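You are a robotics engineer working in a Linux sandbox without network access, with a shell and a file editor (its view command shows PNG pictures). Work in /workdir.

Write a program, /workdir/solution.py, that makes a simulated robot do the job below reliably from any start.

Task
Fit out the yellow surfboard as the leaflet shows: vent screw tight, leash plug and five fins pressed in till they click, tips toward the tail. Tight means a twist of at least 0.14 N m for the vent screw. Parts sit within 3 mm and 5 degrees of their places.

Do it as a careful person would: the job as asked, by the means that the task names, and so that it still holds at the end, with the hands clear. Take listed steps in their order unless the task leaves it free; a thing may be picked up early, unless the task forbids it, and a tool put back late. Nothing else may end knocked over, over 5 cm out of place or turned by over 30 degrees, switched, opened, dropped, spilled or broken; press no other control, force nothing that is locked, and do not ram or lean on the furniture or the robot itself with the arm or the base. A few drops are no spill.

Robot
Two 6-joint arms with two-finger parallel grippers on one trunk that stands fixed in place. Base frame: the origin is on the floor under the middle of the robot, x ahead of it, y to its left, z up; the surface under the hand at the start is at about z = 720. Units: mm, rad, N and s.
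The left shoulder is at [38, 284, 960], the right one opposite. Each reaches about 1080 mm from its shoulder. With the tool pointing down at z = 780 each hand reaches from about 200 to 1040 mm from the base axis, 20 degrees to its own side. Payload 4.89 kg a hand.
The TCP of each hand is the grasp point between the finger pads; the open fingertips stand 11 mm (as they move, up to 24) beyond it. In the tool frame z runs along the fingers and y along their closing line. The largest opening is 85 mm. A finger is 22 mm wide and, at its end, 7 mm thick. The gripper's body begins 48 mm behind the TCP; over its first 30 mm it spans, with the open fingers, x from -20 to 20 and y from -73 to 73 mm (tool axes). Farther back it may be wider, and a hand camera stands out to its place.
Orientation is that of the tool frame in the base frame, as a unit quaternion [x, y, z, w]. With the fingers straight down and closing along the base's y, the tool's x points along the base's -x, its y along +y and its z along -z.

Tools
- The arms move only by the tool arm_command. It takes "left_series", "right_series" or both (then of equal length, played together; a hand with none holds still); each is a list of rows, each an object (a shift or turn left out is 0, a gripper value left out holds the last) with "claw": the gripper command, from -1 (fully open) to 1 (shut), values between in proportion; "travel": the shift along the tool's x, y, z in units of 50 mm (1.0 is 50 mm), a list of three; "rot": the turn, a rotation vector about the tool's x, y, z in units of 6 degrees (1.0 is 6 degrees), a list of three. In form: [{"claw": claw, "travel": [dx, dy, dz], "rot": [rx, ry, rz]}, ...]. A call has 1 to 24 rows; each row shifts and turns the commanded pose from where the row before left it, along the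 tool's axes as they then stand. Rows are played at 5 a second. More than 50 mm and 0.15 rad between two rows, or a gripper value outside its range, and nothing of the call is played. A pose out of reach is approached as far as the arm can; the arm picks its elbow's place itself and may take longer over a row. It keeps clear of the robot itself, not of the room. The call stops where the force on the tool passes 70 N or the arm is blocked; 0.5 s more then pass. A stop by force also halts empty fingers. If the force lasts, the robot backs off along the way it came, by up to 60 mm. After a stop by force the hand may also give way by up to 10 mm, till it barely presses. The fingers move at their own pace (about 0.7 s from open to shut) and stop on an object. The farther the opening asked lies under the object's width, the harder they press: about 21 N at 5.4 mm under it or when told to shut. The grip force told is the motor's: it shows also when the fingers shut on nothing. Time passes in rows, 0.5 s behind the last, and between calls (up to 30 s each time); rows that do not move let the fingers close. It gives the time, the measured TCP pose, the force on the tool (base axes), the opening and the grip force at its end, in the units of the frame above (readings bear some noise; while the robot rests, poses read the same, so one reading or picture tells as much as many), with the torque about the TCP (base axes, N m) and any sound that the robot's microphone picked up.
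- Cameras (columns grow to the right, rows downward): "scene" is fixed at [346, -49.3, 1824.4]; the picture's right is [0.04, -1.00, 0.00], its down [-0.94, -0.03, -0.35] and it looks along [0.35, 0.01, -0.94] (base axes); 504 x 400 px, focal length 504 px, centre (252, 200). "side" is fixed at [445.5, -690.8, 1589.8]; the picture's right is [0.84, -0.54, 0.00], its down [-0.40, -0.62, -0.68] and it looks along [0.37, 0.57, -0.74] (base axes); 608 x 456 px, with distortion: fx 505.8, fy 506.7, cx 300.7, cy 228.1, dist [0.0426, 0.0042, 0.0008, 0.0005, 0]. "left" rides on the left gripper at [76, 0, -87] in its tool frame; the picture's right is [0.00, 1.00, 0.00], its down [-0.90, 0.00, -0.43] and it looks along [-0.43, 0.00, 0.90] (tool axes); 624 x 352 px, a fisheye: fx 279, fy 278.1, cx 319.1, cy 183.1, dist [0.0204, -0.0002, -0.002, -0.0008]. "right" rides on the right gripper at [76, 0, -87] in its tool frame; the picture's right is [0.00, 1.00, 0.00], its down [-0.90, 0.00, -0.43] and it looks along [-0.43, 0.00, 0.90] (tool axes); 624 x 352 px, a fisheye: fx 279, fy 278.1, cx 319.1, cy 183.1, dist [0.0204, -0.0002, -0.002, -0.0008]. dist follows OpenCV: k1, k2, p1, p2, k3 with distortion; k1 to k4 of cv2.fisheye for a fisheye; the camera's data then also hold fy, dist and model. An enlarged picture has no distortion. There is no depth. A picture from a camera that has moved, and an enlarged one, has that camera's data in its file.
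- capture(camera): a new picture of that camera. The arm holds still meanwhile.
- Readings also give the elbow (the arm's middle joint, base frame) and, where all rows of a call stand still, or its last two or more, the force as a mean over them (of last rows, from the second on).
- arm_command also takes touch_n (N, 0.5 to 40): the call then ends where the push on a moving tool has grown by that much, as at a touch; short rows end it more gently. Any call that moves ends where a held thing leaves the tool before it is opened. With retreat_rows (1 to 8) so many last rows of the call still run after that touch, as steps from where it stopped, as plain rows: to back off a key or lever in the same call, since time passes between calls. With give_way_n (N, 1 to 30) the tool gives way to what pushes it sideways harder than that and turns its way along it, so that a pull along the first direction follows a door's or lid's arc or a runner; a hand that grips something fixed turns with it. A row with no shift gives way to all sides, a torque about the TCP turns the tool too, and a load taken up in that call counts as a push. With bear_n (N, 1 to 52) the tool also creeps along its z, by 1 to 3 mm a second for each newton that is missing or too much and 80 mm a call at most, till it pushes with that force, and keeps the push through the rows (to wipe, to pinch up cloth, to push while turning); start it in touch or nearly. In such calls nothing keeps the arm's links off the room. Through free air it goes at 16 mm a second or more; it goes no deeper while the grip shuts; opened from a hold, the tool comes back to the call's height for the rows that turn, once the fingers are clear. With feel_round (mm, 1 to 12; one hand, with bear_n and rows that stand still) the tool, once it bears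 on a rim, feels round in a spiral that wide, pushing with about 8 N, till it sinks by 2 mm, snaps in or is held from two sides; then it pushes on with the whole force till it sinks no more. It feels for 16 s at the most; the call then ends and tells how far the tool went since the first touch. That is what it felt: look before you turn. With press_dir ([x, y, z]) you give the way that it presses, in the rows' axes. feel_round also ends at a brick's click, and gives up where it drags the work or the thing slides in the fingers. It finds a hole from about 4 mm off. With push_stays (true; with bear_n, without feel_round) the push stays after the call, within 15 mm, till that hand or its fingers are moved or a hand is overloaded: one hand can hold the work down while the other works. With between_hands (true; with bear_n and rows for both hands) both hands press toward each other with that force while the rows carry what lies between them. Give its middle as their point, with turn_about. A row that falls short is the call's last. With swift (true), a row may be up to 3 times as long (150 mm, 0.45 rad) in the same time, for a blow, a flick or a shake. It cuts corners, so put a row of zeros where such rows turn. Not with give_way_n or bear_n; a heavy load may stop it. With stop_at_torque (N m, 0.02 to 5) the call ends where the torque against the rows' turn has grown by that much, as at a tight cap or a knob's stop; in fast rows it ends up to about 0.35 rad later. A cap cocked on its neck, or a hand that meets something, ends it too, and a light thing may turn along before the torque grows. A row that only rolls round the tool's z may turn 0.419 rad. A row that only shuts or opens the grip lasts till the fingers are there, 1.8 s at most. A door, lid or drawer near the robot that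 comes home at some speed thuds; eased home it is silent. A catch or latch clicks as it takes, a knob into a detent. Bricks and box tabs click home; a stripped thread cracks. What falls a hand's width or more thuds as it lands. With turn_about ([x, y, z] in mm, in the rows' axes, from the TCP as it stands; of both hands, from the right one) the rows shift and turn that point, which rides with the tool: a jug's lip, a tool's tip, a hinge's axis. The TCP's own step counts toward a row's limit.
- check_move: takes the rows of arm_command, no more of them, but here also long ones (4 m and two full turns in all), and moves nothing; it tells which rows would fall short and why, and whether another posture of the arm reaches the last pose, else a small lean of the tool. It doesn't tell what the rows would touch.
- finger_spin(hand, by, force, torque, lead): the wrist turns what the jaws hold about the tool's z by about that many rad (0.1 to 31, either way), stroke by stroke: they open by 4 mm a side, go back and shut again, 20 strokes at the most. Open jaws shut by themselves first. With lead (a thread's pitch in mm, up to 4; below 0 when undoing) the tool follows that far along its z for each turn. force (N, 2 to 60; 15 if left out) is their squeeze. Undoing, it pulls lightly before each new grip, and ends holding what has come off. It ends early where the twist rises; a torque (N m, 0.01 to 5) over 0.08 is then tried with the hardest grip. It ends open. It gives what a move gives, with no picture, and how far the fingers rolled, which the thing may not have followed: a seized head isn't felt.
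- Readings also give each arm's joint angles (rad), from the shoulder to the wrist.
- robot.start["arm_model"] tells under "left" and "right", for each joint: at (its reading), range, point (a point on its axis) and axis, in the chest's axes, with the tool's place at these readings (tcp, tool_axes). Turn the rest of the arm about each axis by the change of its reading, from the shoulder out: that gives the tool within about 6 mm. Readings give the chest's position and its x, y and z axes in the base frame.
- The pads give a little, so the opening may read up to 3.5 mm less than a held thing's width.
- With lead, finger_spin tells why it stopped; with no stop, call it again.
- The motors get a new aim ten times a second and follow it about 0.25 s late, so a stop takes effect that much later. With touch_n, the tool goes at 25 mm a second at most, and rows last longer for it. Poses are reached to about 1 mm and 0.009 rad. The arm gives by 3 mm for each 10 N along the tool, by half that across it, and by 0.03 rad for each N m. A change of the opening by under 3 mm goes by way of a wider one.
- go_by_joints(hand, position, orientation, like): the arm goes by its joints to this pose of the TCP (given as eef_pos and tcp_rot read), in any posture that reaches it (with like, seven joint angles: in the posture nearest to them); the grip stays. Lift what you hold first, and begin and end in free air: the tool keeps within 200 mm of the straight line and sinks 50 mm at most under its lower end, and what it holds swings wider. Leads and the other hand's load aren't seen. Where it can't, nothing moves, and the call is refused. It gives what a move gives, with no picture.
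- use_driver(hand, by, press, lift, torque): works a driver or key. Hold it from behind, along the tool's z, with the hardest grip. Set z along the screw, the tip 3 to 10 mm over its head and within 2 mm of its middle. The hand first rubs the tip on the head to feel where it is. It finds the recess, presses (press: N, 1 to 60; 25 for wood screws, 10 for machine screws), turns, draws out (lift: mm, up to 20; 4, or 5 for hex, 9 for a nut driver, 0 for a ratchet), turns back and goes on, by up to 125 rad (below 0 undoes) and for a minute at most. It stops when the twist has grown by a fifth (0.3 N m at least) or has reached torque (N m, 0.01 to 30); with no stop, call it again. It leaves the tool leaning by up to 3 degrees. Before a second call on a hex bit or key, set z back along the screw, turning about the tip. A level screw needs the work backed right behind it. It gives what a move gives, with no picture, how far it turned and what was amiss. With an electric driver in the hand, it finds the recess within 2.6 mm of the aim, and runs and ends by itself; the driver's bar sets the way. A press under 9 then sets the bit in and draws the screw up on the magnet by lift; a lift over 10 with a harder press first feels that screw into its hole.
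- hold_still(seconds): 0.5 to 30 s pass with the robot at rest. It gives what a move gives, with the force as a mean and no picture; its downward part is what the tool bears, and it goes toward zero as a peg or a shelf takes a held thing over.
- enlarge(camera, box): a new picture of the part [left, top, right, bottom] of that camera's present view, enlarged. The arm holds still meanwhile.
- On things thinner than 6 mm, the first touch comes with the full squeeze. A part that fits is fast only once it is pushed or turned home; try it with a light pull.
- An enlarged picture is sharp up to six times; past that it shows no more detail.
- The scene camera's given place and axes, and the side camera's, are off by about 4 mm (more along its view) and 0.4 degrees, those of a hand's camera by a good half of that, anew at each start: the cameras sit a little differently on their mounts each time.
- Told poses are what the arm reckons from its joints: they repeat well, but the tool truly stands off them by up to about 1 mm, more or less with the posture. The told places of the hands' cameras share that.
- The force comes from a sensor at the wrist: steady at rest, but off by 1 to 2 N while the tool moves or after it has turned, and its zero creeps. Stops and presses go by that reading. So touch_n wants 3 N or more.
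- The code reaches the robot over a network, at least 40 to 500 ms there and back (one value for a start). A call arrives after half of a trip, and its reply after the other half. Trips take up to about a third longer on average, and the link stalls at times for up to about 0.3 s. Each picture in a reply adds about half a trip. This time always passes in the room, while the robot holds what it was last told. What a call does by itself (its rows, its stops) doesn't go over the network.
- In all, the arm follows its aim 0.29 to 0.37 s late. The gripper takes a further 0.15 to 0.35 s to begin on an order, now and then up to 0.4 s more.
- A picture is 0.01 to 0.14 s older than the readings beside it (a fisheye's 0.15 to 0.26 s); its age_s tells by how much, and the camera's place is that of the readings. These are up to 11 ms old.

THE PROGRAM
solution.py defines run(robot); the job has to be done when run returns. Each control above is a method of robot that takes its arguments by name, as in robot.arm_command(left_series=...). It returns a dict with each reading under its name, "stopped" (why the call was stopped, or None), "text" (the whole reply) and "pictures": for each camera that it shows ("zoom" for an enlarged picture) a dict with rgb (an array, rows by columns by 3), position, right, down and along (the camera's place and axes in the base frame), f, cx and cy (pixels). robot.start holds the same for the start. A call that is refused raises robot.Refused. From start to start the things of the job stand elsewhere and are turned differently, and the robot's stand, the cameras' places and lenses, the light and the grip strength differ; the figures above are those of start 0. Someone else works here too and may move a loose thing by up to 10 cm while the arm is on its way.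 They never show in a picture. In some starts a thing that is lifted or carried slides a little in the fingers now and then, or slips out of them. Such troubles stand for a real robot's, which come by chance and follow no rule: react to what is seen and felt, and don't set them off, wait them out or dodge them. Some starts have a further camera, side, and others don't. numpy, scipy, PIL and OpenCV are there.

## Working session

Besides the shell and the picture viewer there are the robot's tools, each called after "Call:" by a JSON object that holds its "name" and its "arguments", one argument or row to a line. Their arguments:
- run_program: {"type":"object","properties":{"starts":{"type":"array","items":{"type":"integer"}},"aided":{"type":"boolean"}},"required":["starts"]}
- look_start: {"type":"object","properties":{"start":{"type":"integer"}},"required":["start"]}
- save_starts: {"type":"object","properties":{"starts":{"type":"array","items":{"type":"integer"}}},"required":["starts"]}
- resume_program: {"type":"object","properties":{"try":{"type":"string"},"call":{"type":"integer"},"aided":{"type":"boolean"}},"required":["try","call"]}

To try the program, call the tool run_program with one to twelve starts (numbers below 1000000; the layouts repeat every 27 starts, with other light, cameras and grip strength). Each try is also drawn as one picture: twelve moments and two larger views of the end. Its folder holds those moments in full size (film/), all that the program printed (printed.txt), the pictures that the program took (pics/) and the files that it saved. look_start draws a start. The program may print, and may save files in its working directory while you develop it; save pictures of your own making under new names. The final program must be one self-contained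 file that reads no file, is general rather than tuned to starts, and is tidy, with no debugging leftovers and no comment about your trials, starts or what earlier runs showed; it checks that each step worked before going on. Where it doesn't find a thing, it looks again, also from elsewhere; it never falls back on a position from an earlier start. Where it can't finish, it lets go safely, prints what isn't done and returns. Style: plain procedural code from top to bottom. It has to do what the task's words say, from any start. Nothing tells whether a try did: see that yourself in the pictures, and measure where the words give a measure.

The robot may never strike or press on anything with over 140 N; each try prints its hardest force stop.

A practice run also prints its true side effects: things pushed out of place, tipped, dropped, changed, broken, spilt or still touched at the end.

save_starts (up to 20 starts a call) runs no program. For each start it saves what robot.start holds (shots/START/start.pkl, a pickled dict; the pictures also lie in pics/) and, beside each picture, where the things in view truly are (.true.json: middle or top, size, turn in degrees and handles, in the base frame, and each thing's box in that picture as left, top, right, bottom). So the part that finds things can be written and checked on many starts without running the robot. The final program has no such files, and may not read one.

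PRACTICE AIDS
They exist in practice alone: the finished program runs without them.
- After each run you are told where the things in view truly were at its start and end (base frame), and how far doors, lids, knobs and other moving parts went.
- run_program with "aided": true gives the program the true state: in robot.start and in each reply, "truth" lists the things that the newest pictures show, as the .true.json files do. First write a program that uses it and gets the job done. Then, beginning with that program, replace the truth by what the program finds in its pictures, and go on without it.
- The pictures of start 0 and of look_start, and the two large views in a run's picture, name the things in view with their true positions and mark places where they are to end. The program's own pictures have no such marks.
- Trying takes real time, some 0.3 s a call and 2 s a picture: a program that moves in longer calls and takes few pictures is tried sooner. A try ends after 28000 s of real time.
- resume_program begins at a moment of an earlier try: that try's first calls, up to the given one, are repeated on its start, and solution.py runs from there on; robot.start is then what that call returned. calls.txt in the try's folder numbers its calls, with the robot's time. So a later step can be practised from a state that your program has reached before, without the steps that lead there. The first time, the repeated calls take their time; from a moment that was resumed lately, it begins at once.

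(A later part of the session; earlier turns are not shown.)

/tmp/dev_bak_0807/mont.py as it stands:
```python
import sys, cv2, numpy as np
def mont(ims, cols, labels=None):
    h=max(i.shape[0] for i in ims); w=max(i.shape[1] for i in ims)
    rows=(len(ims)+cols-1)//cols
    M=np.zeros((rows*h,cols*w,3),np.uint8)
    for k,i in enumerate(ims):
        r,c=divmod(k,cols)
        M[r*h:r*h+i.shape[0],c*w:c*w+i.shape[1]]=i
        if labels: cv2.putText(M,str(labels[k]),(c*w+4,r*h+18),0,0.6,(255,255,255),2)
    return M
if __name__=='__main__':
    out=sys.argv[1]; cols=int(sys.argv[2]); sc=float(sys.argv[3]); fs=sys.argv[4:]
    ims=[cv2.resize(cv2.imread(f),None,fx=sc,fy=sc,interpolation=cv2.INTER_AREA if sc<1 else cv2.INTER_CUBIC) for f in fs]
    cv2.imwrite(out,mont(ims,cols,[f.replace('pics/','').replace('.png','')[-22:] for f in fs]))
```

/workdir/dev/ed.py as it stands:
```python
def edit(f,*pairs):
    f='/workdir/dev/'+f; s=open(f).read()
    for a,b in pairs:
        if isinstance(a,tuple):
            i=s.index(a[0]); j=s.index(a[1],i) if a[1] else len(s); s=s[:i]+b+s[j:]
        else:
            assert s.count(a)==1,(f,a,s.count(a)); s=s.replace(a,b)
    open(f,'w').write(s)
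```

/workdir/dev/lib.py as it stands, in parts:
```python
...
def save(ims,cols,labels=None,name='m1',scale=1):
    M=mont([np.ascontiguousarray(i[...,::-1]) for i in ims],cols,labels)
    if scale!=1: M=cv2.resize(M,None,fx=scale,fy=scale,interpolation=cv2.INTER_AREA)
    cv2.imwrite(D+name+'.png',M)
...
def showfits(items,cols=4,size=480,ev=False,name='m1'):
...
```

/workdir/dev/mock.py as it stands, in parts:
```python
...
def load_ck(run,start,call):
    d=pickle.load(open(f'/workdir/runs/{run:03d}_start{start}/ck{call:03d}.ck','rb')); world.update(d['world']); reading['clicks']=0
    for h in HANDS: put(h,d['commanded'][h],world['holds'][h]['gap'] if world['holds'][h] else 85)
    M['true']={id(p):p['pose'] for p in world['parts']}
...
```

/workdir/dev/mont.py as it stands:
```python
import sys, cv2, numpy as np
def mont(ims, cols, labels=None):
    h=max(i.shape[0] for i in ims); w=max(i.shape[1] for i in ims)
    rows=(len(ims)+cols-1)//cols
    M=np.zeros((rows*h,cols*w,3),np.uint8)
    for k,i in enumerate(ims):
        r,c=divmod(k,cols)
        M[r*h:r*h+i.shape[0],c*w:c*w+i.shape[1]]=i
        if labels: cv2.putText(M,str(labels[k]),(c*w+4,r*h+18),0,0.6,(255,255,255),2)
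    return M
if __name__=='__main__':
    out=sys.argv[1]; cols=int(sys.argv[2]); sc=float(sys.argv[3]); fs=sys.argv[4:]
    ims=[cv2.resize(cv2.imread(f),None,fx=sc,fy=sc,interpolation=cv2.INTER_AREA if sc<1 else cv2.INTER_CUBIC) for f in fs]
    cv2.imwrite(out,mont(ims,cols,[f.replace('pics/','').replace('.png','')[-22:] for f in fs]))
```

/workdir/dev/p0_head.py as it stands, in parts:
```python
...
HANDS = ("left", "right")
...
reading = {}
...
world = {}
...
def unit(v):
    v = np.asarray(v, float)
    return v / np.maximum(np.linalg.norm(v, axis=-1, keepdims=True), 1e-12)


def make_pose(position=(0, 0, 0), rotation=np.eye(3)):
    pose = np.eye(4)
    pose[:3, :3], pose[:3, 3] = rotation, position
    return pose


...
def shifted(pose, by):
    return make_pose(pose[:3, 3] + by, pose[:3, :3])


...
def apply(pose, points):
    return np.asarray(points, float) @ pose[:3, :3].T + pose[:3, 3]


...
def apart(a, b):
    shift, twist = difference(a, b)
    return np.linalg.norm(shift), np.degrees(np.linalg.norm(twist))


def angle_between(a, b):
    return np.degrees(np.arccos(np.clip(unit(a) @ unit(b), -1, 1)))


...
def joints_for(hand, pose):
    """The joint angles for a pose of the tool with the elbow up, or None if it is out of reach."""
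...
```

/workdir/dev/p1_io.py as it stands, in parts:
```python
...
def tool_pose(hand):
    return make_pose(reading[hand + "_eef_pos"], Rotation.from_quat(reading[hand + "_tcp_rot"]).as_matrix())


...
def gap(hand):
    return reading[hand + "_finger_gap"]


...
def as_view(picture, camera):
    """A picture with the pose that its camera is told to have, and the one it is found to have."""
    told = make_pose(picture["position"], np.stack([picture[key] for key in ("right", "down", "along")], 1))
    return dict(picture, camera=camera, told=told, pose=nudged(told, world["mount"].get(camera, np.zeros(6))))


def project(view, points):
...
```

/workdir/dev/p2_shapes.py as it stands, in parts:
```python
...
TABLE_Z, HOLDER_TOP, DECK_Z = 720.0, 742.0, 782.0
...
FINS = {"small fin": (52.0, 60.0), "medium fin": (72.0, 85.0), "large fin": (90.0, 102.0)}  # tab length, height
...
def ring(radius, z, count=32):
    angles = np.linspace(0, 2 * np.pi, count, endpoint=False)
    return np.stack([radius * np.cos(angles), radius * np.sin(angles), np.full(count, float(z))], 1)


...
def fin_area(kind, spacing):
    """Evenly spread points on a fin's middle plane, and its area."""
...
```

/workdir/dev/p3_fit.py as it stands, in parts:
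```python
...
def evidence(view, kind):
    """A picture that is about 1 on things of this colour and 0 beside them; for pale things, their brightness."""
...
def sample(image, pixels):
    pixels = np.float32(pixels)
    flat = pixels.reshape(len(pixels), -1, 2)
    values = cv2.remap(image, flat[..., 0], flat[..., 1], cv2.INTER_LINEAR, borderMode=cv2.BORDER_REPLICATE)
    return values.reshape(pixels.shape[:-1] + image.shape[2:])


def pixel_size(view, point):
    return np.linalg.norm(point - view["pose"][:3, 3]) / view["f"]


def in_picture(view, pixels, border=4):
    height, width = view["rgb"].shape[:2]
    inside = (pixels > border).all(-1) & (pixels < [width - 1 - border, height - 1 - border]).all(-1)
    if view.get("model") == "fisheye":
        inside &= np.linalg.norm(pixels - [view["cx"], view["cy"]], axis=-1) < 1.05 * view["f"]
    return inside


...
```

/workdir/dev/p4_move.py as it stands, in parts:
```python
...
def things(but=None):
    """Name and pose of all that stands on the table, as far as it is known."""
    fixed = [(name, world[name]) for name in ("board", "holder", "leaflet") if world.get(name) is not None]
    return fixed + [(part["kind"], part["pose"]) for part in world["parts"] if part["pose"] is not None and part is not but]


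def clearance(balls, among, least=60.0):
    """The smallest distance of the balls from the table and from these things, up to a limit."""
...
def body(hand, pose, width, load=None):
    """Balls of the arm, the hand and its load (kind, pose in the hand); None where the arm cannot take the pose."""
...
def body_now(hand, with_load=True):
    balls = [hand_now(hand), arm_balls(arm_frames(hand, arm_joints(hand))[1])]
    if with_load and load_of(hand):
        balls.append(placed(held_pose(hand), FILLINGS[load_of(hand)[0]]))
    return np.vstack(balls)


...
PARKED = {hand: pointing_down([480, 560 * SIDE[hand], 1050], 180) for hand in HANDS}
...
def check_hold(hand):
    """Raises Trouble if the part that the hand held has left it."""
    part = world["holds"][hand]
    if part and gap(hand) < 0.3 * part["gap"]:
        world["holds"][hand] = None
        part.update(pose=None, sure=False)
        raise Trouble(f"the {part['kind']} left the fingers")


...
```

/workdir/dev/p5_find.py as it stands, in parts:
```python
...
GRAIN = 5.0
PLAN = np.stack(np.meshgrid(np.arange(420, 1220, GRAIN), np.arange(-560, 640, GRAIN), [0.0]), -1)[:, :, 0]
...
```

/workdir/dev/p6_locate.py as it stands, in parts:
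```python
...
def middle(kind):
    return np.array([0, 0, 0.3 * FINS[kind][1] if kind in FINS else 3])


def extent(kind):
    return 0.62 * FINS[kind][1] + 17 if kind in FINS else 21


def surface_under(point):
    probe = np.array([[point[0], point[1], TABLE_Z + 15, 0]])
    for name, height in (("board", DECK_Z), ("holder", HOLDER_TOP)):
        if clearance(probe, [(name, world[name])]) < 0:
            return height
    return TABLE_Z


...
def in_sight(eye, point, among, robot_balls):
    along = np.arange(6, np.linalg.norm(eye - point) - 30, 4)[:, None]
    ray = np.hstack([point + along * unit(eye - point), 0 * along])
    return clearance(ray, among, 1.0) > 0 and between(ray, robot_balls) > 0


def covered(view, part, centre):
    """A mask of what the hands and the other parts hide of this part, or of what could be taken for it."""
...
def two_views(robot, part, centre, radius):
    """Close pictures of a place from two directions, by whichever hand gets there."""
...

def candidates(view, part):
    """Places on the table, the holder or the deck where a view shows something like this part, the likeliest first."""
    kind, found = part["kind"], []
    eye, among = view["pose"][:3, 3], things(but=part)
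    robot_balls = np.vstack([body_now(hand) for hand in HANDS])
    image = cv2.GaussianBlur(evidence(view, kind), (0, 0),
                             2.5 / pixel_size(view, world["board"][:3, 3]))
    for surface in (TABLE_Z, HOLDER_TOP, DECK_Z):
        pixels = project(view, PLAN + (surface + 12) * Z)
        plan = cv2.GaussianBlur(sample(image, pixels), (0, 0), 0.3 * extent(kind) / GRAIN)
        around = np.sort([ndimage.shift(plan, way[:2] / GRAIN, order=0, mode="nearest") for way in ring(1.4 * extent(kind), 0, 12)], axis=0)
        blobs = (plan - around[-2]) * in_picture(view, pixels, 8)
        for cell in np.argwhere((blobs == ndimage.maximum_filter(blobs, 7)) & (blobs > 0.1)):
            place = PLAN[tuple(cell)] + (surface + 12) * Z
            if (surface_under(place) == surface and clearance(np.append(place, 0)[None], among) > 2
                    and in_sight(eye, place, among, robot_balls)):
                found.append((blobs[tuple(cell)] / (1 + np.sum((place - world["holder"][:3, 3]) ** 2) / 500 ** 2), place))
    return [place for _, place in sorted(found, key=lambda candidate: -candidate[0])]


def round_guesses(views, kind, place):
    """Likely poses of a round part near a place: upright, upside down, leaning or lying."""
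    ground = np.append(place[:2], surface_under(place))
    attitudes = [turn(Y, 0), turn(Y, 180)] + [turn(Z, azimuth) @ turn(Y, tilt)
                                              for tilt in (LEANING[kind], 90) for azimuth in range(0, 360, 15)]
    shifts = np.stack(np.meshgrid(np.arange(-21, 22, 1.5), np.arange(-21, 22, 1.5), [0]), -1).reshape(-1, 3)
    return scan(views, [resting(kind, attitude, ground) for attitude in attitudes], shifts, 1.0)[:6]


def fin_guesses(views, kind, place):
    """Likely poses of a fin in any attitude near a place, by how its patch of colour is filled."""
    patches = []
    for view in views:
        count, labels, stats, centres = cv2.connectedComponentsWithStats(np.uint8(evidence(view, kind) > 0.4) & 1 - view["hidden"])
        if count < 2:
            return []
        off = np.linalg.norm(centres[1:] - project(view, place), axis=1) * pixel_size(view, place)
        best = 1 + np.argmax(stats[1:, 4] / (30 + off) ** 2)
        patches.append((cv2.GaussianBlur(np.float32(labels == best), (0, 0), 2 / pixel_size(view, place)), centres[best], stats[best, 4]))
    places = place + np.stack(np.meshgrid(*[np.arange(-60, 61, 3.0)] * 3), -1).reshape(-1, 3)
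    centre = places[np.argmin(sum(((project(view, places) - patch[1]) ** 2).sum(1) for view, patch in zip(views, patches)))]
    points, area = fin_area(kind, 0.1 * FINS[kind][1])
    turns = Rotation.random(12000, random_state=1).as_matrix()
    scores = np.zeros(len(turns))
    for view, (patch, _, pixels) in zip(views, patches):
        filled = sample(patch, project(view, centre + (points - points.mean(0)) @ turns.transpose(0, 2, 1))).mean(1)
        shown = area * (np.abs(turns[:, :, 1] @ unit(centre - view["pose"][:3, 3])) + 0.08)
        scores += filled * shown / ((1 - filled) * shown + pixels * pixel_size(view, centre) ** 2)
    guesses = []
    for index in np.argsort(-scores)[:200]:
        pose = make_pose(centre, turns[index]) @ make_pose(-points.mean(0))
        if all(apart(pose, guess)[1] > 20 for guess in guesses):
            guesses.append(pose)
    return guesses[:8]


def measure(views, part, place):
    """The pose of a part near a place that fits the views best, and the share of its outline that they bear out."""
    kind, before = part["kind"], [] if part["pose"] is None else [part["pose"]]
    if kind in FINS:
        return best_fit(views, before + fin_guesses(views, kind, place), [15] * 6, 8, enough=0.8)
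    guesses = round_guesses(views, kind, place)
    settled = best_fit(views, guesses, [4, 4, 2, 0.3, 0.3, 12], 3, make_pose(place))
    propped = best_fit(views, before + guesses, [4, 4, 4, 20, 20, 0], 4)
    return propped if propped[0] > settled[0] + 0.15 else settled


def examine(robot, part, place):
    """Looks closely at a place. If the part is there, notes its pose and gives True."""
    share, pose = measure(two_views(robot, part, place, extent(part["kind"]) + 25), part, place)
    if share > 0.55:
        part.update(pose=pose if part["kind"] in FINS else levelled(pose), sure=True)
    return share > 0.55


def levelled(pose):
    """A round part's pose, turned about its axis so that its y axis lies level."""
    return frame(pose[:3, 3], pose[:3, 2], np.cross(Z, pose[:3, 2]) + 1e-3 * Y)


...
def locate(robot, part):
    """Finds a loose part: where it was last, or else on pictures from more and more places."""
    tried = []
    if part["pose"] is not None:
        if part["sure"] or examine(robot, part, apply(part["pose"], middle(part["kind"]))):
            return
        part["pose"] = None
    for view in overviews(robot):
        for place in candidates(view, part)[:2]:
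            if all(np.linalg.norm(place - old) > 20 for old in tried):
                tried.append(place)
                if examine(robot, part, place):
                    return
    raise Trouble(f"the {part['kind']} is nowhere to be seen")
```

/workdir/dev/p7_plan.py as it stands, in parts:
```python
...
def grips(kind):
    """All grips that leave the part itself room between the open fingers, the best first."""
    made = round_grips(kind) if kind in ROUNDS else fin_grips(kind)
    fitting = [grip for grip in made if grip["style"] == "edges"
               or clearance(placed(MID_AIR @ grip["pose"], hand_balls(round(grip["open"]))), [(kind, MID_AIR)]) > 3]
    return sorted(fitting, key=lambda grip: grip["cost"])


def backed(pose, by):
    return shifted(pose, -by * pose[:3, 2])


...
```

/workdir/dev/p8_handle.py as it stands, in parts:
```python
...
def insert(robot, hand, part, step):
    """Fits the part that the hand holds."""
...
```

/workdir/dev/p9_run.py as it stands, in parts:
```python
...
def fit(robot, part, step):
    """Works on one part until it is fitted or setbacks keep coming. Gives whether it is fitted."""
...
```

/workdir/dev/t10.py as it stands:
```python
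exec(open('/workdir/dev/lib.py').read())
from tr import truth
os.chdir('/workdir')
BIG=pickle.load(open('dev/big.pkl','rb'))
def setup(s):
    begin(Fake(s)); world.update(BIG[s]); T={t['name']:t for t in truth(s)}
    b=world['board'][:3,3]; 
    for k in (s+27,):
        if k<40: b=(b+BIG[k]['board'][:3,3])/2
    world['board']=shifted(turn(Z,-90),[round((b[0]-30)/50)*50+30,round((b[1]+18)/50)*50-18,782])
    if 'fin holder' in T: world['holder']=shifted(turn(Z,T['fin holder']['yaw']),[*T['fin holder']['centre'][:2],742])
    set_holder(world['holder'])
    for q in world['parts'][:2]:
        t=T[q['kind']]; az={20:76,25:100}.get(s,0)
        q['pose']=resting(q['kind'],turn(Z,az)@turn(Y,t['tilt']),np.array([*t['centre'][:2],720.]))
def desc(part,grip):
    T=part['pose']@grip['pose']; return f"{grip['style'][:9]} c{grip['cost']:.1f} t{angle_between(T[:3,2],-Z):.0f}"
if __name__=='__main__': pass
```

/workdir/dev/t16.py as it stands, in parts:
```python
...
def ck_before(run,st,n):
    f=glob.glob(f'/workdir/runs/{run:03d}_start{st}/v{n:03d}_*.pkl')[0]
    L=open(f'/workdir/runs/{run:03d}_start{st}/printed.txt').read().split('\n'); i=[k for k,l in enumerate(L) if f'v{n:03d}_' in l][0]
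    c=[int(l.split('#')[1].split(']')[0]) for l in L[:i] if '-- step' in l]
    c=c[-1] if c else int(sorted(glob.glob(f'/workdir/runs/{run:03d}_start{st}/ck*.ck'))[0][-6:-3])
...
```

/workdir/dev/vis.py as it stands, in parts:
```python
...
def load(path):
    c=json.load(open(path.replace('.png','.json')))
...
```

```bash
cd /workdir/runs && grep -v "^ *$" 021_start61/printed.txt | awk '/#185\] -- step 6/{f=1} f' | cut -c1-260 | head -12; grep -E "^ *(19[0-3])[ .:]" 021_start61/calls.txt | cut -c1-200; ls 021_start61/pics | sed -n '100,125p' | tr '\n' ' '; cd ../dev; python3 - <<'EOF'
exec(open('/workdir/dev/lib.py').read())
showfits([(21,61,31),(21,61,33),(21,61,55),(21,73,15)],4,400)
EOF
```

```text
[591s #185] -- step 6 large fin real 863s
[591s #185] grip large fin right faces cost 0.9 tilt 15 at [2.8, 0.0, 45.7] 0.1s
[599s #187]   confirm v030_confirm share 0.76 [0.5, -0.2, 0.0]  TRUE [([928.0, -127.0, 786.0], -90.0, 0)]
[604s #189]    move right 6   F[-0.0, 0.0, -0.0] gap 20.1 0.1N clicks 5 
[607s #191]    move right 9   F[-0.0, -0.0, -2.0] gap 6.5 38.5N clicks 5 
[607s #191]   holds right  F[-0.0, -0.0, -2.0] gap 6.5 38.5N clicks 5
[607s #191] -- step 6 large fin real 881s
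[607s #191] insert right large fin
[613s #192]    move right  STOP  F[2.0, -2.0, -1.0] gap 0.0 30.0N clicks 5 ['stopped in row 20 (right hand): the held thing left the tool; the commanded pose is now the measured one']
Setback: the large fin left the fingers.
[613s #192] -- step 6 large fin real 889s
[626s #196]   candidates scene large fin []  TRUE [([758.0, 142.0, 840.0], -90.0, 0), ([975.0, 265.0, 826.0], -90.0, 0)]
190 605.1 s arm_command
191 607.3 s arm_command
192 612.8 s arm_command
193 618.1 s arm_command
167_zoom.png 168_zoom.json 168_zoom.png 173_zoom.json 173_zoom.png 180_zoom.json 180_zoom.png 181_zoom.json 181_zoom.png 184_zoom.json 184_zoom.png 185_zoom.json 185_zoom.png 191_zoom.json 191_zoom.png 192_zoom.json 192_zoom.png 197_zoom.json 197_zoom.png 205_zoom.json 205_zoom.png 206_zoom.json 206_zoom.png 209_zoom.json 209_zoom.png 210_zoom.json 
```

View /workdir/dev/m1.png

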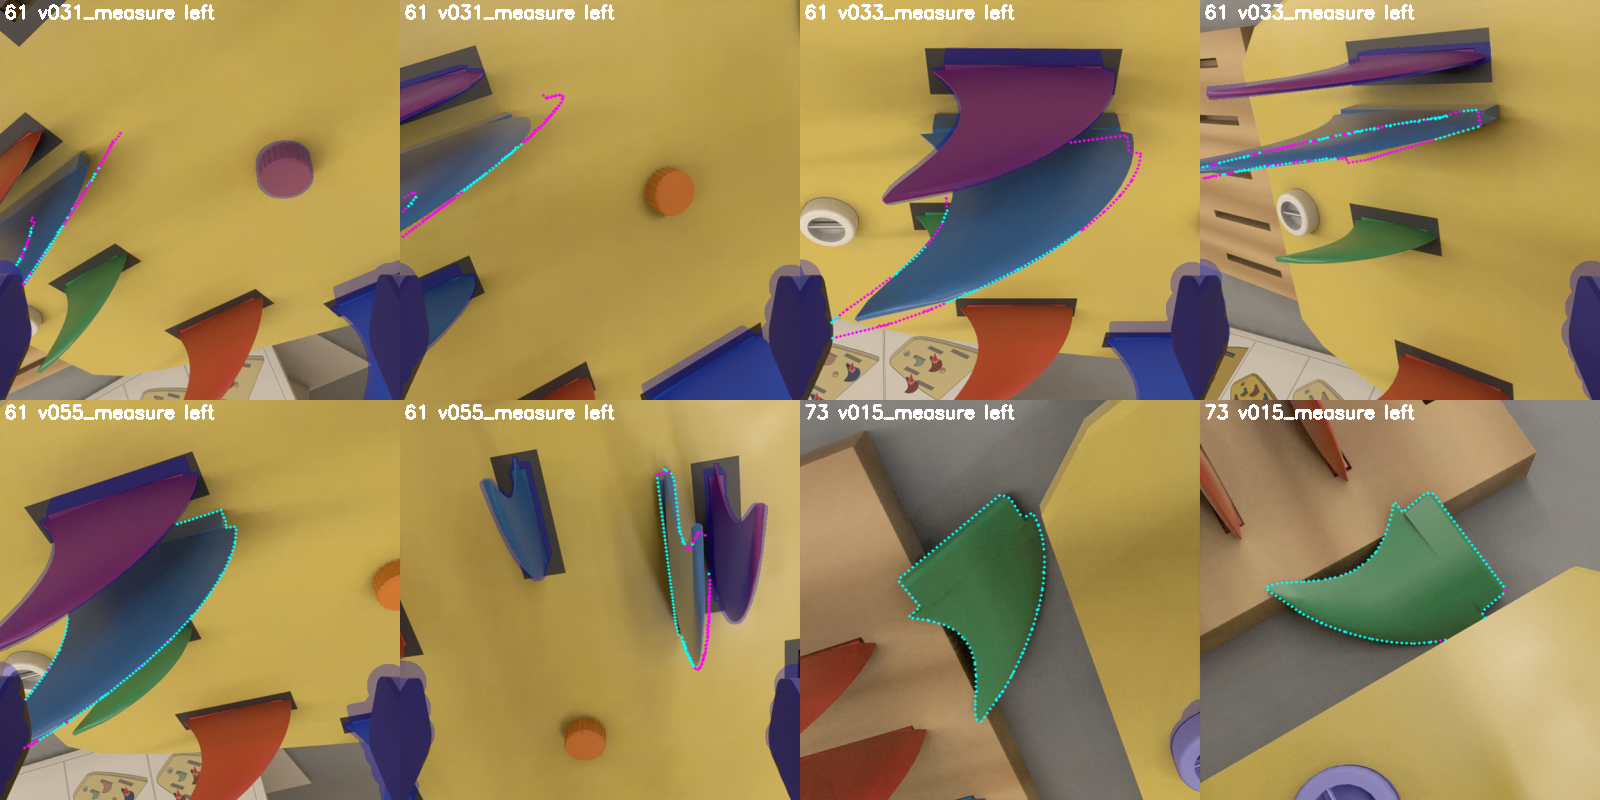

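```bash
cd /workdir/dev && ls ../runs/021_start20/*.ck ../runs/021_start73/*.ck | xargs -n1 basename | tr '\n' ' '; grep -E "measure|relay" ../runs/021_start20/printed.txt | cut -c1-200 | head -8; cat > t17.py <<'EOF'
exec(open('/workdir/dev/mock.py').read().rsplit("if __name__",1)[0])
def why(part,top=12):
    R=[]
    for g in grips(part['kind']):
        T=part['pose']@g['pose']
        if T[2,2]>-.3: continue
        for h in HANDS:
            worst=(99,'')
            for nm,P,w in (('shut',T,g['width']),('open',T,g['open']),('b17',backed(T,17),g['open']),('b34',backed(T,34),g['open']),('b50',backed(T,50),g['open']),('u25',shifted(T,25*Z),g['width']),('u60',shifted(T,60*Z),g['width'])):
                b=body(h,P,w)
                if b is None: worst=(-99,'ik');break
                for t in things(but=part)+[None]:
                    c=clearance(b,[t] if t else [])
                    if c<worst[0]-1e-6: worst=(c,nm+' '+(t[0] if t and c<clearance(b,[])-1e-6 else 'table'))
            R.append((round(worst[0],1),worst[1],h,g['style'],round(angle_between(T[:3,2],-Z))))
    for r in sorted(R,reverse=True)[:top]: print(r)
if __name__=='__main__':
    ck=int(sorted(glob.glob('/workdir/runs/021_start20/ck*'))[-1][-6:-3]); load_ck(21,20,ck); p=world['parts'][1]
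    print(pr(p['pose']),pr(world['holder']),pr(world['board'])); why(p)
EOF
OMP_NUM_THREADS=1 python3 t17.py
```

```text
ck034.ck ck041.ck ck058.ck ck063.ck ck067.ck ck071.ck ck075.ck ck079.ck ck032.ck ck039.ck ck055.ck ck062.ck ck080.ck ck093.ck ck094.ck ck100.ck ck104.ck ck108.ck ck112.ck ck116.ck [60s #26]   fit v001_measure share 0.93 [656.8, -48.2, 731.6] yaw-6 tilt0.2 vs guess [0.3, 0.3, 0.6] [-0.0, -0.2, -5.8] 0.3s  TRUE [([655.0, -49.0, 732.0], 129.0, 0)]
[60s #26]   fit v002_measure share 0.94 [657.3, -48.4, 731.6] yaw0 tilt3.4 vs guess [0.8, 0.1, 0.6] [-0.9, -3.2, 0.0] 0.4s  TRUE [([655.0, -49.0, 732.0], 129.0, 0)]
[80s #34]   fit v003_measure share 0.84 [834.6, -80.7, 735.7] yaw75 tilt90.1 vs guess [0.3, -0.1, -0.3] [0.1, -0.0, 1.2] 0.4s  TRUE [([833.0, -82.0, 736.0], -14.0, 90)]
[80s #34]   fit v004_measure share 0.85 [834.6, -80.7, 735.7] yaw76 tilt90.4 vs guess [0.3, -0.1, -0.3] [0.4, -0.1, 1.2] 0.3s  TRUE [([833.0, -82.0, 736.0], -14.0, 90)]
[281s #58]   relay None 0.2s
[297s #63]   fit v009_measure share 0.85 [834.6, -81.3, 735.9] yaw-119 tilt90.0 vs guess [-0.1, -0.6, -0.1] [-0.0, 0.0, 1.2] 0.3s  TRUE [([833.0, -82.0, 736.0], -14.0, 90)]
[297s #63]   fit v010_measure share 0.86 [834.7, -81.0, 735.7] yaw-105 tilt87.5 vs guess [0.1, -0.3, 0.0] [-2.5, 0.7, -1.1] 0.3s  TRUE [([833.0, -82.0, 736.0], -14.0, 90)]
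[297s #63]   relay None 0.3s
[834.  -81.8 737.4] x[ 0.  0. -1.] z[-0.24 -0.97 -0.  ] [ 825. -195.  742.] x[ 0.02 -1.    0.  ] z[0. 0. 1.] [830.3 -18.7 781. ] x[ 0. -1.  0.] z[0. 0. 1.]
(np.float64(2.0), 'b17 board', 'right', 'lean 90 1 4 -7', 15)
(np.float64(2.0), 'b17 board', 'right', 'lean 90 -1 4 -7', 15)
(np.float64(2.0), 'b17 board', 'left', 'lean 90 1 4 -7', 15)
(np.float64(2.0), 'b17 board', 'left', 'lean 90 -1 4 -7', 15)
(np.float64(1.9), 'open holder', 'right', 'lean 75 -1 4 -7', 21)
(np.float64(1.9), 'open holder', 'left', 'lean 75 -1 4 -7', 21)
(np.float64(1.7), 'open holder', 'right', 'lean 90 1 4 -7', 0)
(np.float64(1.7), 'open holder', 'right', 'lean 90 -1 4 -7', 0)
(np.float64(1.2), 'shut holder', 'right', 'lean 90 1 4 0', 30)
(np.float64(1.2), 'shut holder', 'right', 'lean 90 -1 4 0', 30)
(np.float64(1.2), 'shut holder', 'left', 'lean 90 1 4 0', 30)
(np.float64(1.2), 'shut holder', 'left', 'lean 90 -1 4 0', 30)
```

```bash
cd /workdir/dev && grep -E "candidates" ../runs/021_start61/printed.txt | cut -c1-150 | head -8; grep -h -E "candidates" ../runs/021_start*/printed.txt | grep -v "large fin" | cut -d' ' -f5-40 | cut -c1-170; ls ../runs/021_start61/pics | grep -v zoom | grep png | tr '\n' ' ' | cut -c1-700
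```

```text
[68s #26]   candidates scene vent screw [[675.0, -175.0, 732.0], [1175.0, -485.0, 732.0]]  TRUE [([674.0, -168.0, 732.0], -153.0, 0)]
[85s #32]   candidates scene leash plug [[800.0, -305.0, 732.0], [875.0, -195.0, 754.0], [735.0, -520.0, 732.0], [830.0, -75.0, 754.0]]  TRUE [([803.0
[626s #196]   candidates scene large fin []  TRUE [([758.0, 142.0, 840.0], -90.0, 0), ([975.0, 265.0, 826.0], -90.0, 0)]
[626s #197]   candidates side large fin []  TRUE [([758.0, 142.0, 840.0], -90.0, 0), ([975.0, 265.0, 826.0], -90.0, 0)]
[631s #199]   candidates right large fin [[815.0, 225.0, 794.0], [1000.0, 270.0, 794.0], [770.0, 145.0, 794.0]]  TRUE [([758.0, 142.0, 840.0], -90.0, 
[662s #210]   candidates left large fin [[805.0, 135.0, 794.0]]  TRUE [([758.0, 142.0, 840.0], -90.0, 0), ([975.0, 265.0, 826.0], -90.0, 0)]
[680s #217]   candidates right large fin []  TRUE [([758.0, 142.0, 840.0], -90.0, 0), ([975.0, 265.0, 826.0], -90.0, 0)]
[690s #220]   candidates left large fin [[775.0, 135.0, 794.0]]  TRUE [([758.0, 142.0, 840.0], -90.0, 0), ([975.0, 265.0, 826.0], -90.0, 0)]
candidates scene vent screw [[950.0, -120.0, 732.0], [685.0, -135.0, 754.0], [760.0, -220.0, 754.0], [710.0, -225.0, 754.0]]  TRUE [([946.0, -121.0, 732.0], 180.0, 0)]
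candidates scene leash plug [[635.0, -355.0, 732.0], [780.0, -230.0, 754.0], [580.0, -545.0, 732.0], [735.0, -115.0, 754.0]]  TRUE [([637.0, -351.0, 732.0], -138.0, 0)]
candidates scene leash plug [[710.0, -415.0, 732.0], [780.0, -240.0, 754.0], [580.0, -545.0, 732.0], [735.0, -115.0, 754.0]]  TRUE [([709.0, -413.0, 732.0], -136.0, 0)]
candidates scene vent screw [[775.0, -120.0, 732.0], [730.0, -240.0, 754.0], [760.0, -305.0, 754.0], [685.0, -260.0, 754.0]]  TRUE [([768.0, -121.0, 732.0], 70.0, 0)]
candidates scene leash plug [[920.0, -255.0, 732.0], [810.0, -305.0, 754.0], [720.0, -215.0, 754.0], [705.0, -345.0, 754.0]]  TRUE [([915.0, -254.0, 732.0], 87.0, 0)]
candidates scene vent screw [[930.0, -170.0, 732.0], [700.0, -40.0, 754.0], [775.0, -110.0, 754.0]]  TRUE [([938.0, -170.0, 732.0], 158.0, 180)]
candidates scene leash plug [[740.0, -250.0, 732.0], [755.0, 10.0, 754.0], [655.0, 10.0, 754.0], [640.0, -90.0, 754.0]]  TRUE [([744.0, -244.0, 732.0], 61.0, 0)]
candidates scene vent screw [[915.0, -110.0, 732.0], [775.0, -110.0, 754.0], [700.0, -40.0, 754.0], [520.0, -405.0, 732.0]]  TRUE [([919.0, -112.0, 732.0], 158.0, 180)]
candidates scene vent screw [[755.0, 180.0, 794.0], [775.0, -110.0, 754.0], [700.0, -40.0, 754.0], [520.0, -405.0, 732.0]]  TRUE [([761.0, 179.0, 794.0], 135.0, 180)]
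candidates scene vent screw [[605.0, -145.0, 732.0], [810.0, -130.0, 754.0], [870.0, -180.0, 754.0], [855.0, -155.0, 754.0]]  TRUE [([609.0, -133.0, 732.0], 142.0, 0)]
candidates scene leash plug [[790.0, -45.0, 754.0], [585.0, 25.0, 732.0], [880.0, -205.0, 754.0], [925.0, -210.0, 754.0]]  TRUE [([590.0, 32.0, 732.0], -9.0, 0)]
candidates scene vent screw [[655.0, -50.0, 732.0], [845.0, -230.0, 754.0], [790.0, -225.0, 754.0], [765.0, -140.0, 754.0]]  TRUE [([655.0, -49.0, 732.0], 129.0, 0)]
candidates scene leash plug [[835.0, -85.0, 732.0], [810.0, -120.0, 754.0], [865.0, -230.0, 754.0], [765.0, -235.0, 754.0]]  TRUE [([833.0, -82.0, 736.0], -14.0, 90)]
candidates scene vent screw [[930.0, -140.0, 732.0]]  TRUE [([934.0, -127.0, 732.0], -52.0, 0)]
candidates scene leash plug [[605.0, 35.0, 732.0], [755.0, -170.0, 754.0], [620.0, -45.0, 754.0], [655.0, -155.0, 754.0]]  TRUE [([617.0, 48.0, 732.0], -71.0, 0)]
candidates scene vent screw [[970.0, -75.0, 732.0]]  TRUE [([974.0, -61.0, 733.0], -36.0, 90)]
candidates scene vent screw [[890.0, -135.0, 732.0]]  TRUE [([888.0, -135.0, 732.0], -132.0, 0)]
candidates scene leash plug [[610.0, 55.0, 732.0], [750.0, -220.0, 754.0], [650.0, -205.0, 754.0], [695.0, -235.0, 754.0]]  TRUE [([617.0, 55.0, 732.0], -109.0, 0)]
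candidates scene vent screw [[675.0, -175.0, 732.0], [1175.0, -485.0, 732.0]]  TRUE [([674.0, -168.0, 732.0], -153.0, 0)]
candidates scene leash plug [[800.0, -305.0, 732.0], [875.0, -195.0, 754.0], [735.0, -520.0, 732.0], [830.0, -75.0, 754.0]]  TRUE [([803.0, -295.0, 732.0], -16.0, 0)]
candidates scene vent screw [[625.0, -185.0, 732.0], [660.0, -520.0, 732.0]]  TRUE [([617.0, -199.0, 732.0], -180.0, 180)]
candidates scene leash plug [[785.0, -105.0, 754.0], [1025.0, -180.0, 732.0], [885.0, -205.0, 754.0], [835.0, -80.0, 754.0]]  TRUE [([1023.0, -187.0, 732.0], 176.0, 0)]
candidates scene leash plug [[805.0, -10.0, 794.0], [785.0, -105.0, 754.0], [885.0, -205.0, 754.0], [835.0, -80.0, 754.0]]  TRUE [([796.0, -17.0, 794.0], -134.0, 0)]
candidates scene vent screw [[610.0, -60.0, 732.0], [590.0, -515.0, 732.0]]  TRUE [([613.0, -55.0, 732.0], -164.0, 0)]
candidates scene leash plug [[945.0, -85.0, 732.0], [785.0, -160.0, 754.0], [615.0, -535.0, 732.0], [875.0, -165.0, 754.0]]  TRUE [([946.0, -76.0, 732.0], 111.0, 0)]
candidates scene vent screw [[610.0, -215.0, 732.0], [795.0, -225.0, 754.0], [580.0, -505.0, 732.0], [1050.0, -510.0, 732.0]]  TRUE [([601.0, -219.0, 732.0], 126.0, 0)]
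candidates scene leash plug [[780.0, -75.0, 732.0], [860.0, -240.0, 754.0], [820.0, -240.0, 754.0], [765.0, -115.0, 754.0]]  TRUE [([775.0, -72.0, 732.0], 8.0, 0)]
candidates scene small fin [[725.0, -80.0, 732.0]]  TRUE [([727.0, -84.0, 734.0], -77.0, 97)]
candidates scene vent screw [[710.0, -315.0, 732.0], [820.0, -210.0, 754.0], [900.0, -290.0, 754.0], [845.0, -295.0, 754.0]]  TRUE [([704.0, -311.0, 732.0], -123.0, 0)]
candidates scene leash plug [[635.0, -90.0, 732.0], [920.0, -305.0, 754.0], [960.0, -300.0, 754.0], [820.0, -305.0, 754.0]]  TRUE [([633.0, -84.0, 732.0], -117.0, 0)]
000_left.png 000_right.png 000_scene.png 000_side.png 004_scene.png 005_side.png 009_right.png 012_left.png 014_left.png 017_left.png 019_left.png 023_right.png 026_right.png 028_right.png 031_right.png 035_scene.png 043_scene.png 229_scene.png 230_side.png 232_right.png 244_left.png 251_right.png 254_left.png 262_right.png 269_scene.png 270_side.png 272_right.png 283_left.png 291_right.png 294_left.png 302_right.png 309_scene.png 310_side.png 312_right.png 323_left.png 331_right.png 334_left.png 341_right.png 349_scene.png 350_side.png 352_right.png 363_left.png 371_right.png 374_left.png 381_right.png 390_scene.png 391_side.png 393_right.png 404_left.png 411_right.png 415_left.png 422_righ
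```

```bash
cd /workdir/dev && python3 - <<'EOF'
exec(open('/workdir/dev/lib.py').read())
import vis
world['mount']={}
ims=[]
for n in ('229_scene','230_side','232_right','244_left'):
    v=as_view(vis.load(f'/workdir/runs/021_start61/pics/{n}.png'),'x'); u=project(v,[800,120,790]).astype(int)
    for I in (v['rgb'],np.repeat(np.uint8(255*evidence(v,'large fin'))[...,None],3,2)):
        I=cv2.copyMakeBorder(I,130,130,130,130,cv2.BORDER_CONSTANT); ims.append(cv2.resize(I[u[1]:u[1]+260,u[0]:u[0]+260],(400,400),interpolation=cv2.INTER_CUBIC))
save(ims[::2]+ims[1::2],4)
EOF
```

```text
(no output)
```

View /workdir/dev/m1.png

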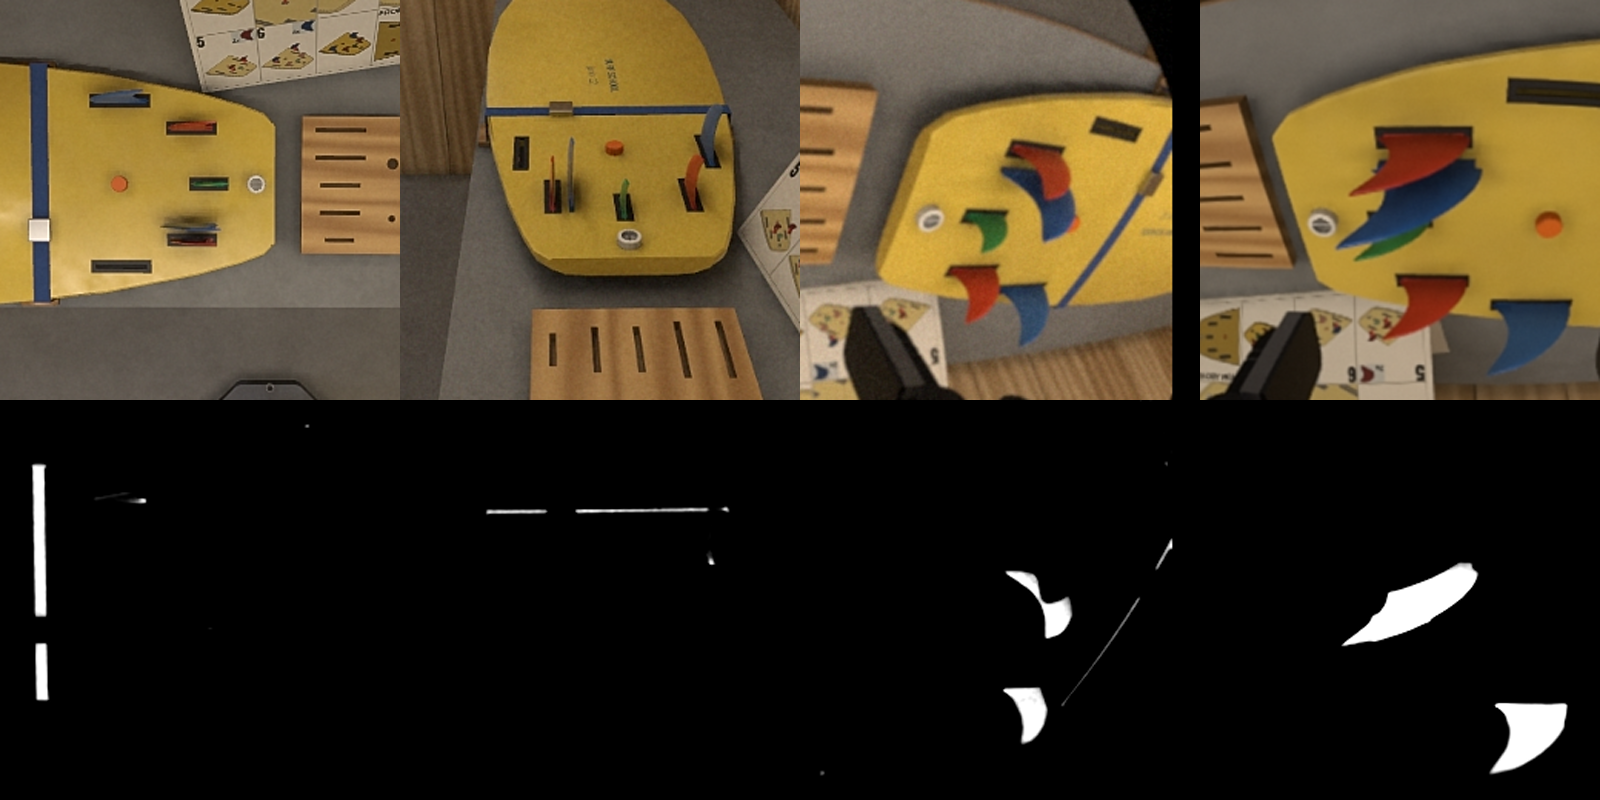

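```bash
cd /workdir/dev && python3 - <<'EOF'
from ed import edit
edit('p6_locate.py',
(('def fin_guesses(','def measure('),'''def colour_patch(view, kind, place):
    """The patch of the fin's colour that is large and near the place: its mask, its centre and its area in pixels."""
    coloured = np.uint8(evidence(view, kind) > 0.4) & 1 - view["hidden"]
    joined = cv2.dilate(coloured, np.ones((3, 3), np.uint8), iterations=int(4 / pixel_size(view, place)))
    count, labels, stats, centres = cv2.connectedComponentsWithStats(joined)
    off = np.linalg.norm(centres - project(view, place), axis=1) * pixel_size(view, place)
    best = np.argmax(stats[:, 4] * (np.arange(count) > 0) / (40 + off) ** 2)
    return np.float32(coloured * (labels == best)), centres[best], np.sum(coloured[labels == best])


def fin_guesses(views, kind, place):
    """Likely poses of a fin in any attitude near a place: random ones, bred to cover its patches of colour."""
    def overlap(turns, centres):
        total = 0
        for view, (patch, _, pixels) in zip(views, patches):
            spots = project(view, centres[:, None] + (points - points.mean(0)) @ turns.transpose(0, 2, 1))
            filled, unknown = sample(patch, spots).mean(1), (sample(view["hidden"], spots) | ~in_picture(view, spots)).mean(1)
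            shown = area * (np.abs(turns[:, :, 1] @ unit(centre - view["pose"][:3, 3])) + 0.08) / pixel_size(view, centre) ** 2
            total = total + np.minimum(filled * shown, pixels) / (np.maximum(1 - filled - 0.8 * unknown, 0) * shown + pixels)
        return total

    patches = [colour_patch(view, kind, place) for view in views]
    views, patches = [view for view, patch in zip(views, patches) if patch[2]], [patch for patch in patches if patch[2]]
    if not views:
        return []
    places = place + np.stack(np.meshgrid(*[np.arange(-90, 91, 4.0)] * 3), -1).reshape(-1, 3)
    misses = sum(((project(view, places) - patch[1]) ** 2).sum(1) * pixel_size(view, place) ** 2 for view, patch in zip(views, patches))
    centre = places[np.argmin(misses + 0.02 * ((places - place) ** 2).sum(1))]
    points, area = fin_area(kind, 0.09 * FINS[kind][1])
    draw = np.random.default_rng(0)
    turns, centres = Rotation.random(8000, random_state=0).as_matrix(), centre + 8 * draw.normal(size=(8000, 3))
    best = np.argsort(-overlap(turns, centres))[:100]
    for spread in np.geomspace(16, 2, 14):
        steps = spread * draw.normal(size=(100, 25, 6)) * (np.arange(25) > 0)[:, None]
        turns = (Rotation.from_rotvec(steps[..., :3].reshape(-1, 3), degrees=True).as_matrix() @ turns[best].repeat(25, 0))
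        centres = centres[best].repeat(25, 0) + 0.5 * steps[..., 3:].reshape(-1, 3)
        scores = overlap(turns, centres)
        best = scores.reshape(100, 25).argmax(1) + 25 * np.arange(100)
    guesses = []
    for index in best[np.argsort(-scores[best])]:
        pose = make_pose(centres[index], turns[index]) @ make_pose(-points.mean(0))
        if all(apart(pose, guess)[1] > 12 for guess in guesses):
            guesses.append(pose)
    return guesses[:8]


'''),
(('def examine(','def levelled('),'''def examine(robot, part, place, doubt):
    """Looks closely at a place, and once more if a fin shows there but poorly. If the part is there, notes its pose and gives True."""
    kind = part["kind"]
    views = two_views(robot, part, place, extent(kind) + doubt)
    share, pose = measure(views, part, place)
    if kind in FINS and 0.25 < share < 0.8:
        place = apply(pose, middle(kind))
        more = two_views(robot, part, place, extent(kind) + 30)
        share, pose = max((share, pose), measure(more, part, place), measure(views + more, part, place), key=lambda fit: fit[0])
    if share > 0.6:
        part.update(pose=pose if kind in FINS else levelled(pose), sure=True)
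    return share > 0.6


'''),
('''examine(robot, part, apply(part["pose"], middle(part["kind"]))):''','''examine(robot, part, apply(part["pose"], middle(part["kind"])), 25):'''),
('''                if examine(robot, part, place):''','''                if examine(robot, part, place, 60 if part["kind"] in FINS else 25):'''),
(('def candidates(','def round_guesses('),'''def candidates(view, part):
    """Places on the table, the holder or the deck where a view shows something like this part, the likeliest first."""
    kind, found = part["kind"], []
    eye, among, near = view["pose"][:3, 3], things(but=part), part.get("near", world["holder"][:3, 3])
    robot_balls = np.vstack([body_now(hand) for hand in HANDS])
    image = evidence(view, kind) * (1 - covered(view, part, eye) if kind in FINS else 1)
    image = cv2.GaussianBlur(image, (0, 0), 2.5 / pixel_size(view, near))
    for surface in (TABLE_Z, HOLDER_TOP, DECK_Z):
        places = PLAN + (surface + (18 if kind in FINS else 12)) * Z
        pixels = project(view, places)
        plan = cv2.GaussianBlur(sample(image, pixels), (0, 0), 0.25 * extent(kind) / GRAIN)
        around = np.sort([ndimage.shift(plan, way[:2] / GRAIN, order=0, mode="nearest") for way in ring(1.4 * extent(kind), 0, 12)], axis=0)
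        blobs = (plan - around[-4 if kind in FINS else -2]) * in_picture(view, pixels, 8)
        for cell in np.argwhere((blobs == ndimage.maximum_filter(blobs, 7)) & (blobs > 0.1)):
            place = places[tuple(cell)]
            if surface_under(place) == surface and (kind in FINS or clearance(np.append(place, 0)[None], among) > 2
                                                    and in_sight(eye, place, among, robot_balls)):
                found.append((blobs[tuple(cell)] / (1 + np.sum((place - near) ** 2) / 400 ** 2), place))
    return [place for _, place in sorted(found, key=lambda candidate: -candidate[0])]


'''))
edit('p4_move.py',
('''    if part and gap(hand) < 0.3 * part["gap"]:
        world["holds"][hand] = None
        part.update(pose=None, sure=False)''','''    if part and gap(hand) < 1.5:
        world["holds"][hand] = None
        part.update(pose=None, sure=False, near=tool_pose(hand)[:3, 3])'''))
EOF
cat > t18.py <<'EOF'
exec(open('/workdir/dev/t16.py').read().split("if __name__=='__main__':\n  for st")[0])
import vis
ck_before(21,61,31); part=world['parts'][6]; part['near']=np.array([750,140,850.])
for h in HANDS:
    reading[h+'_eef_pos']=PARKED[h][:3,3]; reading[h+'_tcp_rot']=Rotation.from_matrix(PARKED[h][:3,:3]).as_quat(); reading[h+'_joint angles']=np.insert(joints_for(h,PARKED[h]),2,0); reading[h+'_finger_gap']=85
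for n in ('229_scene','230_side','232_right','244_left','251_right','254_left'):
    v=as_view(vis.load(f'/workdir/runs/021_start61/pics/{n}.png'),n[4:]); print(n,[c.tolist() for c in candidates(v,part)])
for st,ns in ((61,range(31,56)),(73,range(15,20))):
  for n in ns:
    d=lv(21,st,n); V=d['views']; l=ck_before(21,st,n); k=V[0]['kind']
    a,b=V[0]['pose'],V[1]['pose']
    rays=[(v['pose'][:3,3],v['pose'][:3,:3]@unit([(v['rgb'].shape[1]/2-v['cx'])/v['f'],(v['rgb'].shape[0]/2-v['cy'])/v['f'],1])) for v in V]
    A=sum(np.eye(3)-np.outer(u,u) for _,u in rays); place=np.linalg.solve(A,sum((np.eye(3)-np.outer(u,u))@p for p,u in rays))
    t=time.time() if 'time' in dir() else 0
    sh,P=measure(V,dict(kind=k,pose=None),place)
    print(st,n,place.round(),f"{d['result'][0]:.2f}->{sh:.2f}",P is not None and pr(P)[:22],P is not None and round(angle_between(P[:3,2],Z)),round(time.time()-t,1))
EOF
OMP_NUM_THREADS=1 python3 t18.py
```

```text
229_scene [[675.0, 400.0, 800.0], [855.0, 400.0, 800.0], [980.0, 400.0, 800.0]]
230_side [[670.0, 380.0, 800.0], [815.0, 380.0, 800.0], [945.0, 380.0, 800.0]]
232_right [[815.0, 220.0, 800.0], [760.0, 135.0, 800.0]]
244_left [[800.0, 135.0, 800.0], [660.0, 400.0, 800.0], [825.0, 400.0, 800.0], [910.0, 400.0, 800.0]]
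251_right [[1020.0, 335.0, 800.0], [1090.0, 445.0, 738.0], [1035.0, 365.0, 738.0]]
254_left [[825.0, 395.0, 800.0], [915.0, 400.0, 800.0], [710.0, 395.0, 800.0], [960.0, 400.0, 800.0], [775.0, 135.0, 800.0]]
61 31 [815. 225. 795.] 0.37->0.51 [770.3 149.7 815.2] x[ 168 1.9
61 32 [1002.  271.  794.] 0.17->0.37 [972.2 260.3 754.7] x[ 27 1.9
61 33 [806. 135. 795.] 0.41->0.51 [768.9 113.  840.1] x[ 97 2.1
61 34 [776. 134. 794.] 0.41->0.33 [767.6 157.2 805.4] x[ 86 1.8
61 35 [794. 166. 795.] 0.29->0.39 [726.3  86.9 857.6] x[ 79 2.0
61 36 [813. 226. 798.] 0.48->0.62 [759.7 167.3 826.5] x[ 128 1.9
61 37 [1000.  272.  793.] 0.39->0.28 [952.8 418.8 799.3] x[ 90 2.1
61 38 [806. 135. 794.] 0.32->0.28 [718.8 138.4 878.9] x[ 109 1.9
61 39 [776. 135. 793.] 0.25->0.17 [746.8 131.2 835.2] x[ 32 1.9
61 40 [802. 164. 793.] 0.28->0.36 [758.1 161.4 809.6] x[ 33 2.0
61 41 [814. 226. 796.] 0.40->0.27 [755.9 172.8 854.7] x[ 169 1.8
61 42 [1000.  271.  794.] 0.55->0.27 [1037.8  420.9  776.9] 48 1.9
61 43 [806. 135. 795.] 0.33->0.35 [726.6  91.  856.1] x[ 84 1.9
61 44 [776. 134. 796.] 0.33->0.45 [756.9 140.4 830.4] x[ 168 1.8
61 45 [801. 165. 794.] 0.34->0.53 [738.6  99.7 845.7] x[ 86 1.9
61 46 [815. 227. 796.] 0.28->0.46 [777.1 172.2 901.1] x[ 143 1.8
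61 47 [1000.  272.  793.] 0.00->0.39 [1016.9  382.4  881.1] 147 1.5
61 48 [807. 136. 793.] 0.29->0.24 [739.7 108.9 889.2] x[ 121 1.8
61 49 [776. 136. 793.] 0.29->0.29 [772.5 152.1 792.6] x[ 1 1.8
61 50 [796. 167. 794.] 0.21->0.50 [700.3  93.5 902.5] x[ 166 2.0
61 51 [815. 227. 795.] 0.37->0.40 [768.9 155.6 816.5] x[ 37 1.8
61 52 [999. 272. 796.] 0.54->0.13 [1008.4  412.7  815.4] 106 1.9
61 53 [807. 135. 794.] 0.32->0.31 [741.8 134.1 861.6] x[ 116 2.0
61 54 [776. 135. 794.] 0.22->0.21 [751.4 137.3 856.1] x[ 36 2.0
61 55 [801. 165. 793.] 0.81->0.72 [745.4 152.5 792.1] x[ 11 1.7
73 15 [726. -81. 731.] 0.97->0.97 [704.3 -84.4 736.3] x[ 96 1.4
73 16 [724. -82. 733.] 0.95->0.95 [704.3 -84.4 735.9] x[ 97 1.2
73 17 [724. -82. 733.] 0.96->0.96 [704.  -84.5 735.9] x[ 97 1.5
73 18 [723. -82. 734.] 0.93->0.93 [704.3 -84.4 735.9] x[ 97 1.2
73 19 [723. -82. 735.] 0.95->0.95 [704.2 -84.3 736.3] x[ 97 1.5
```

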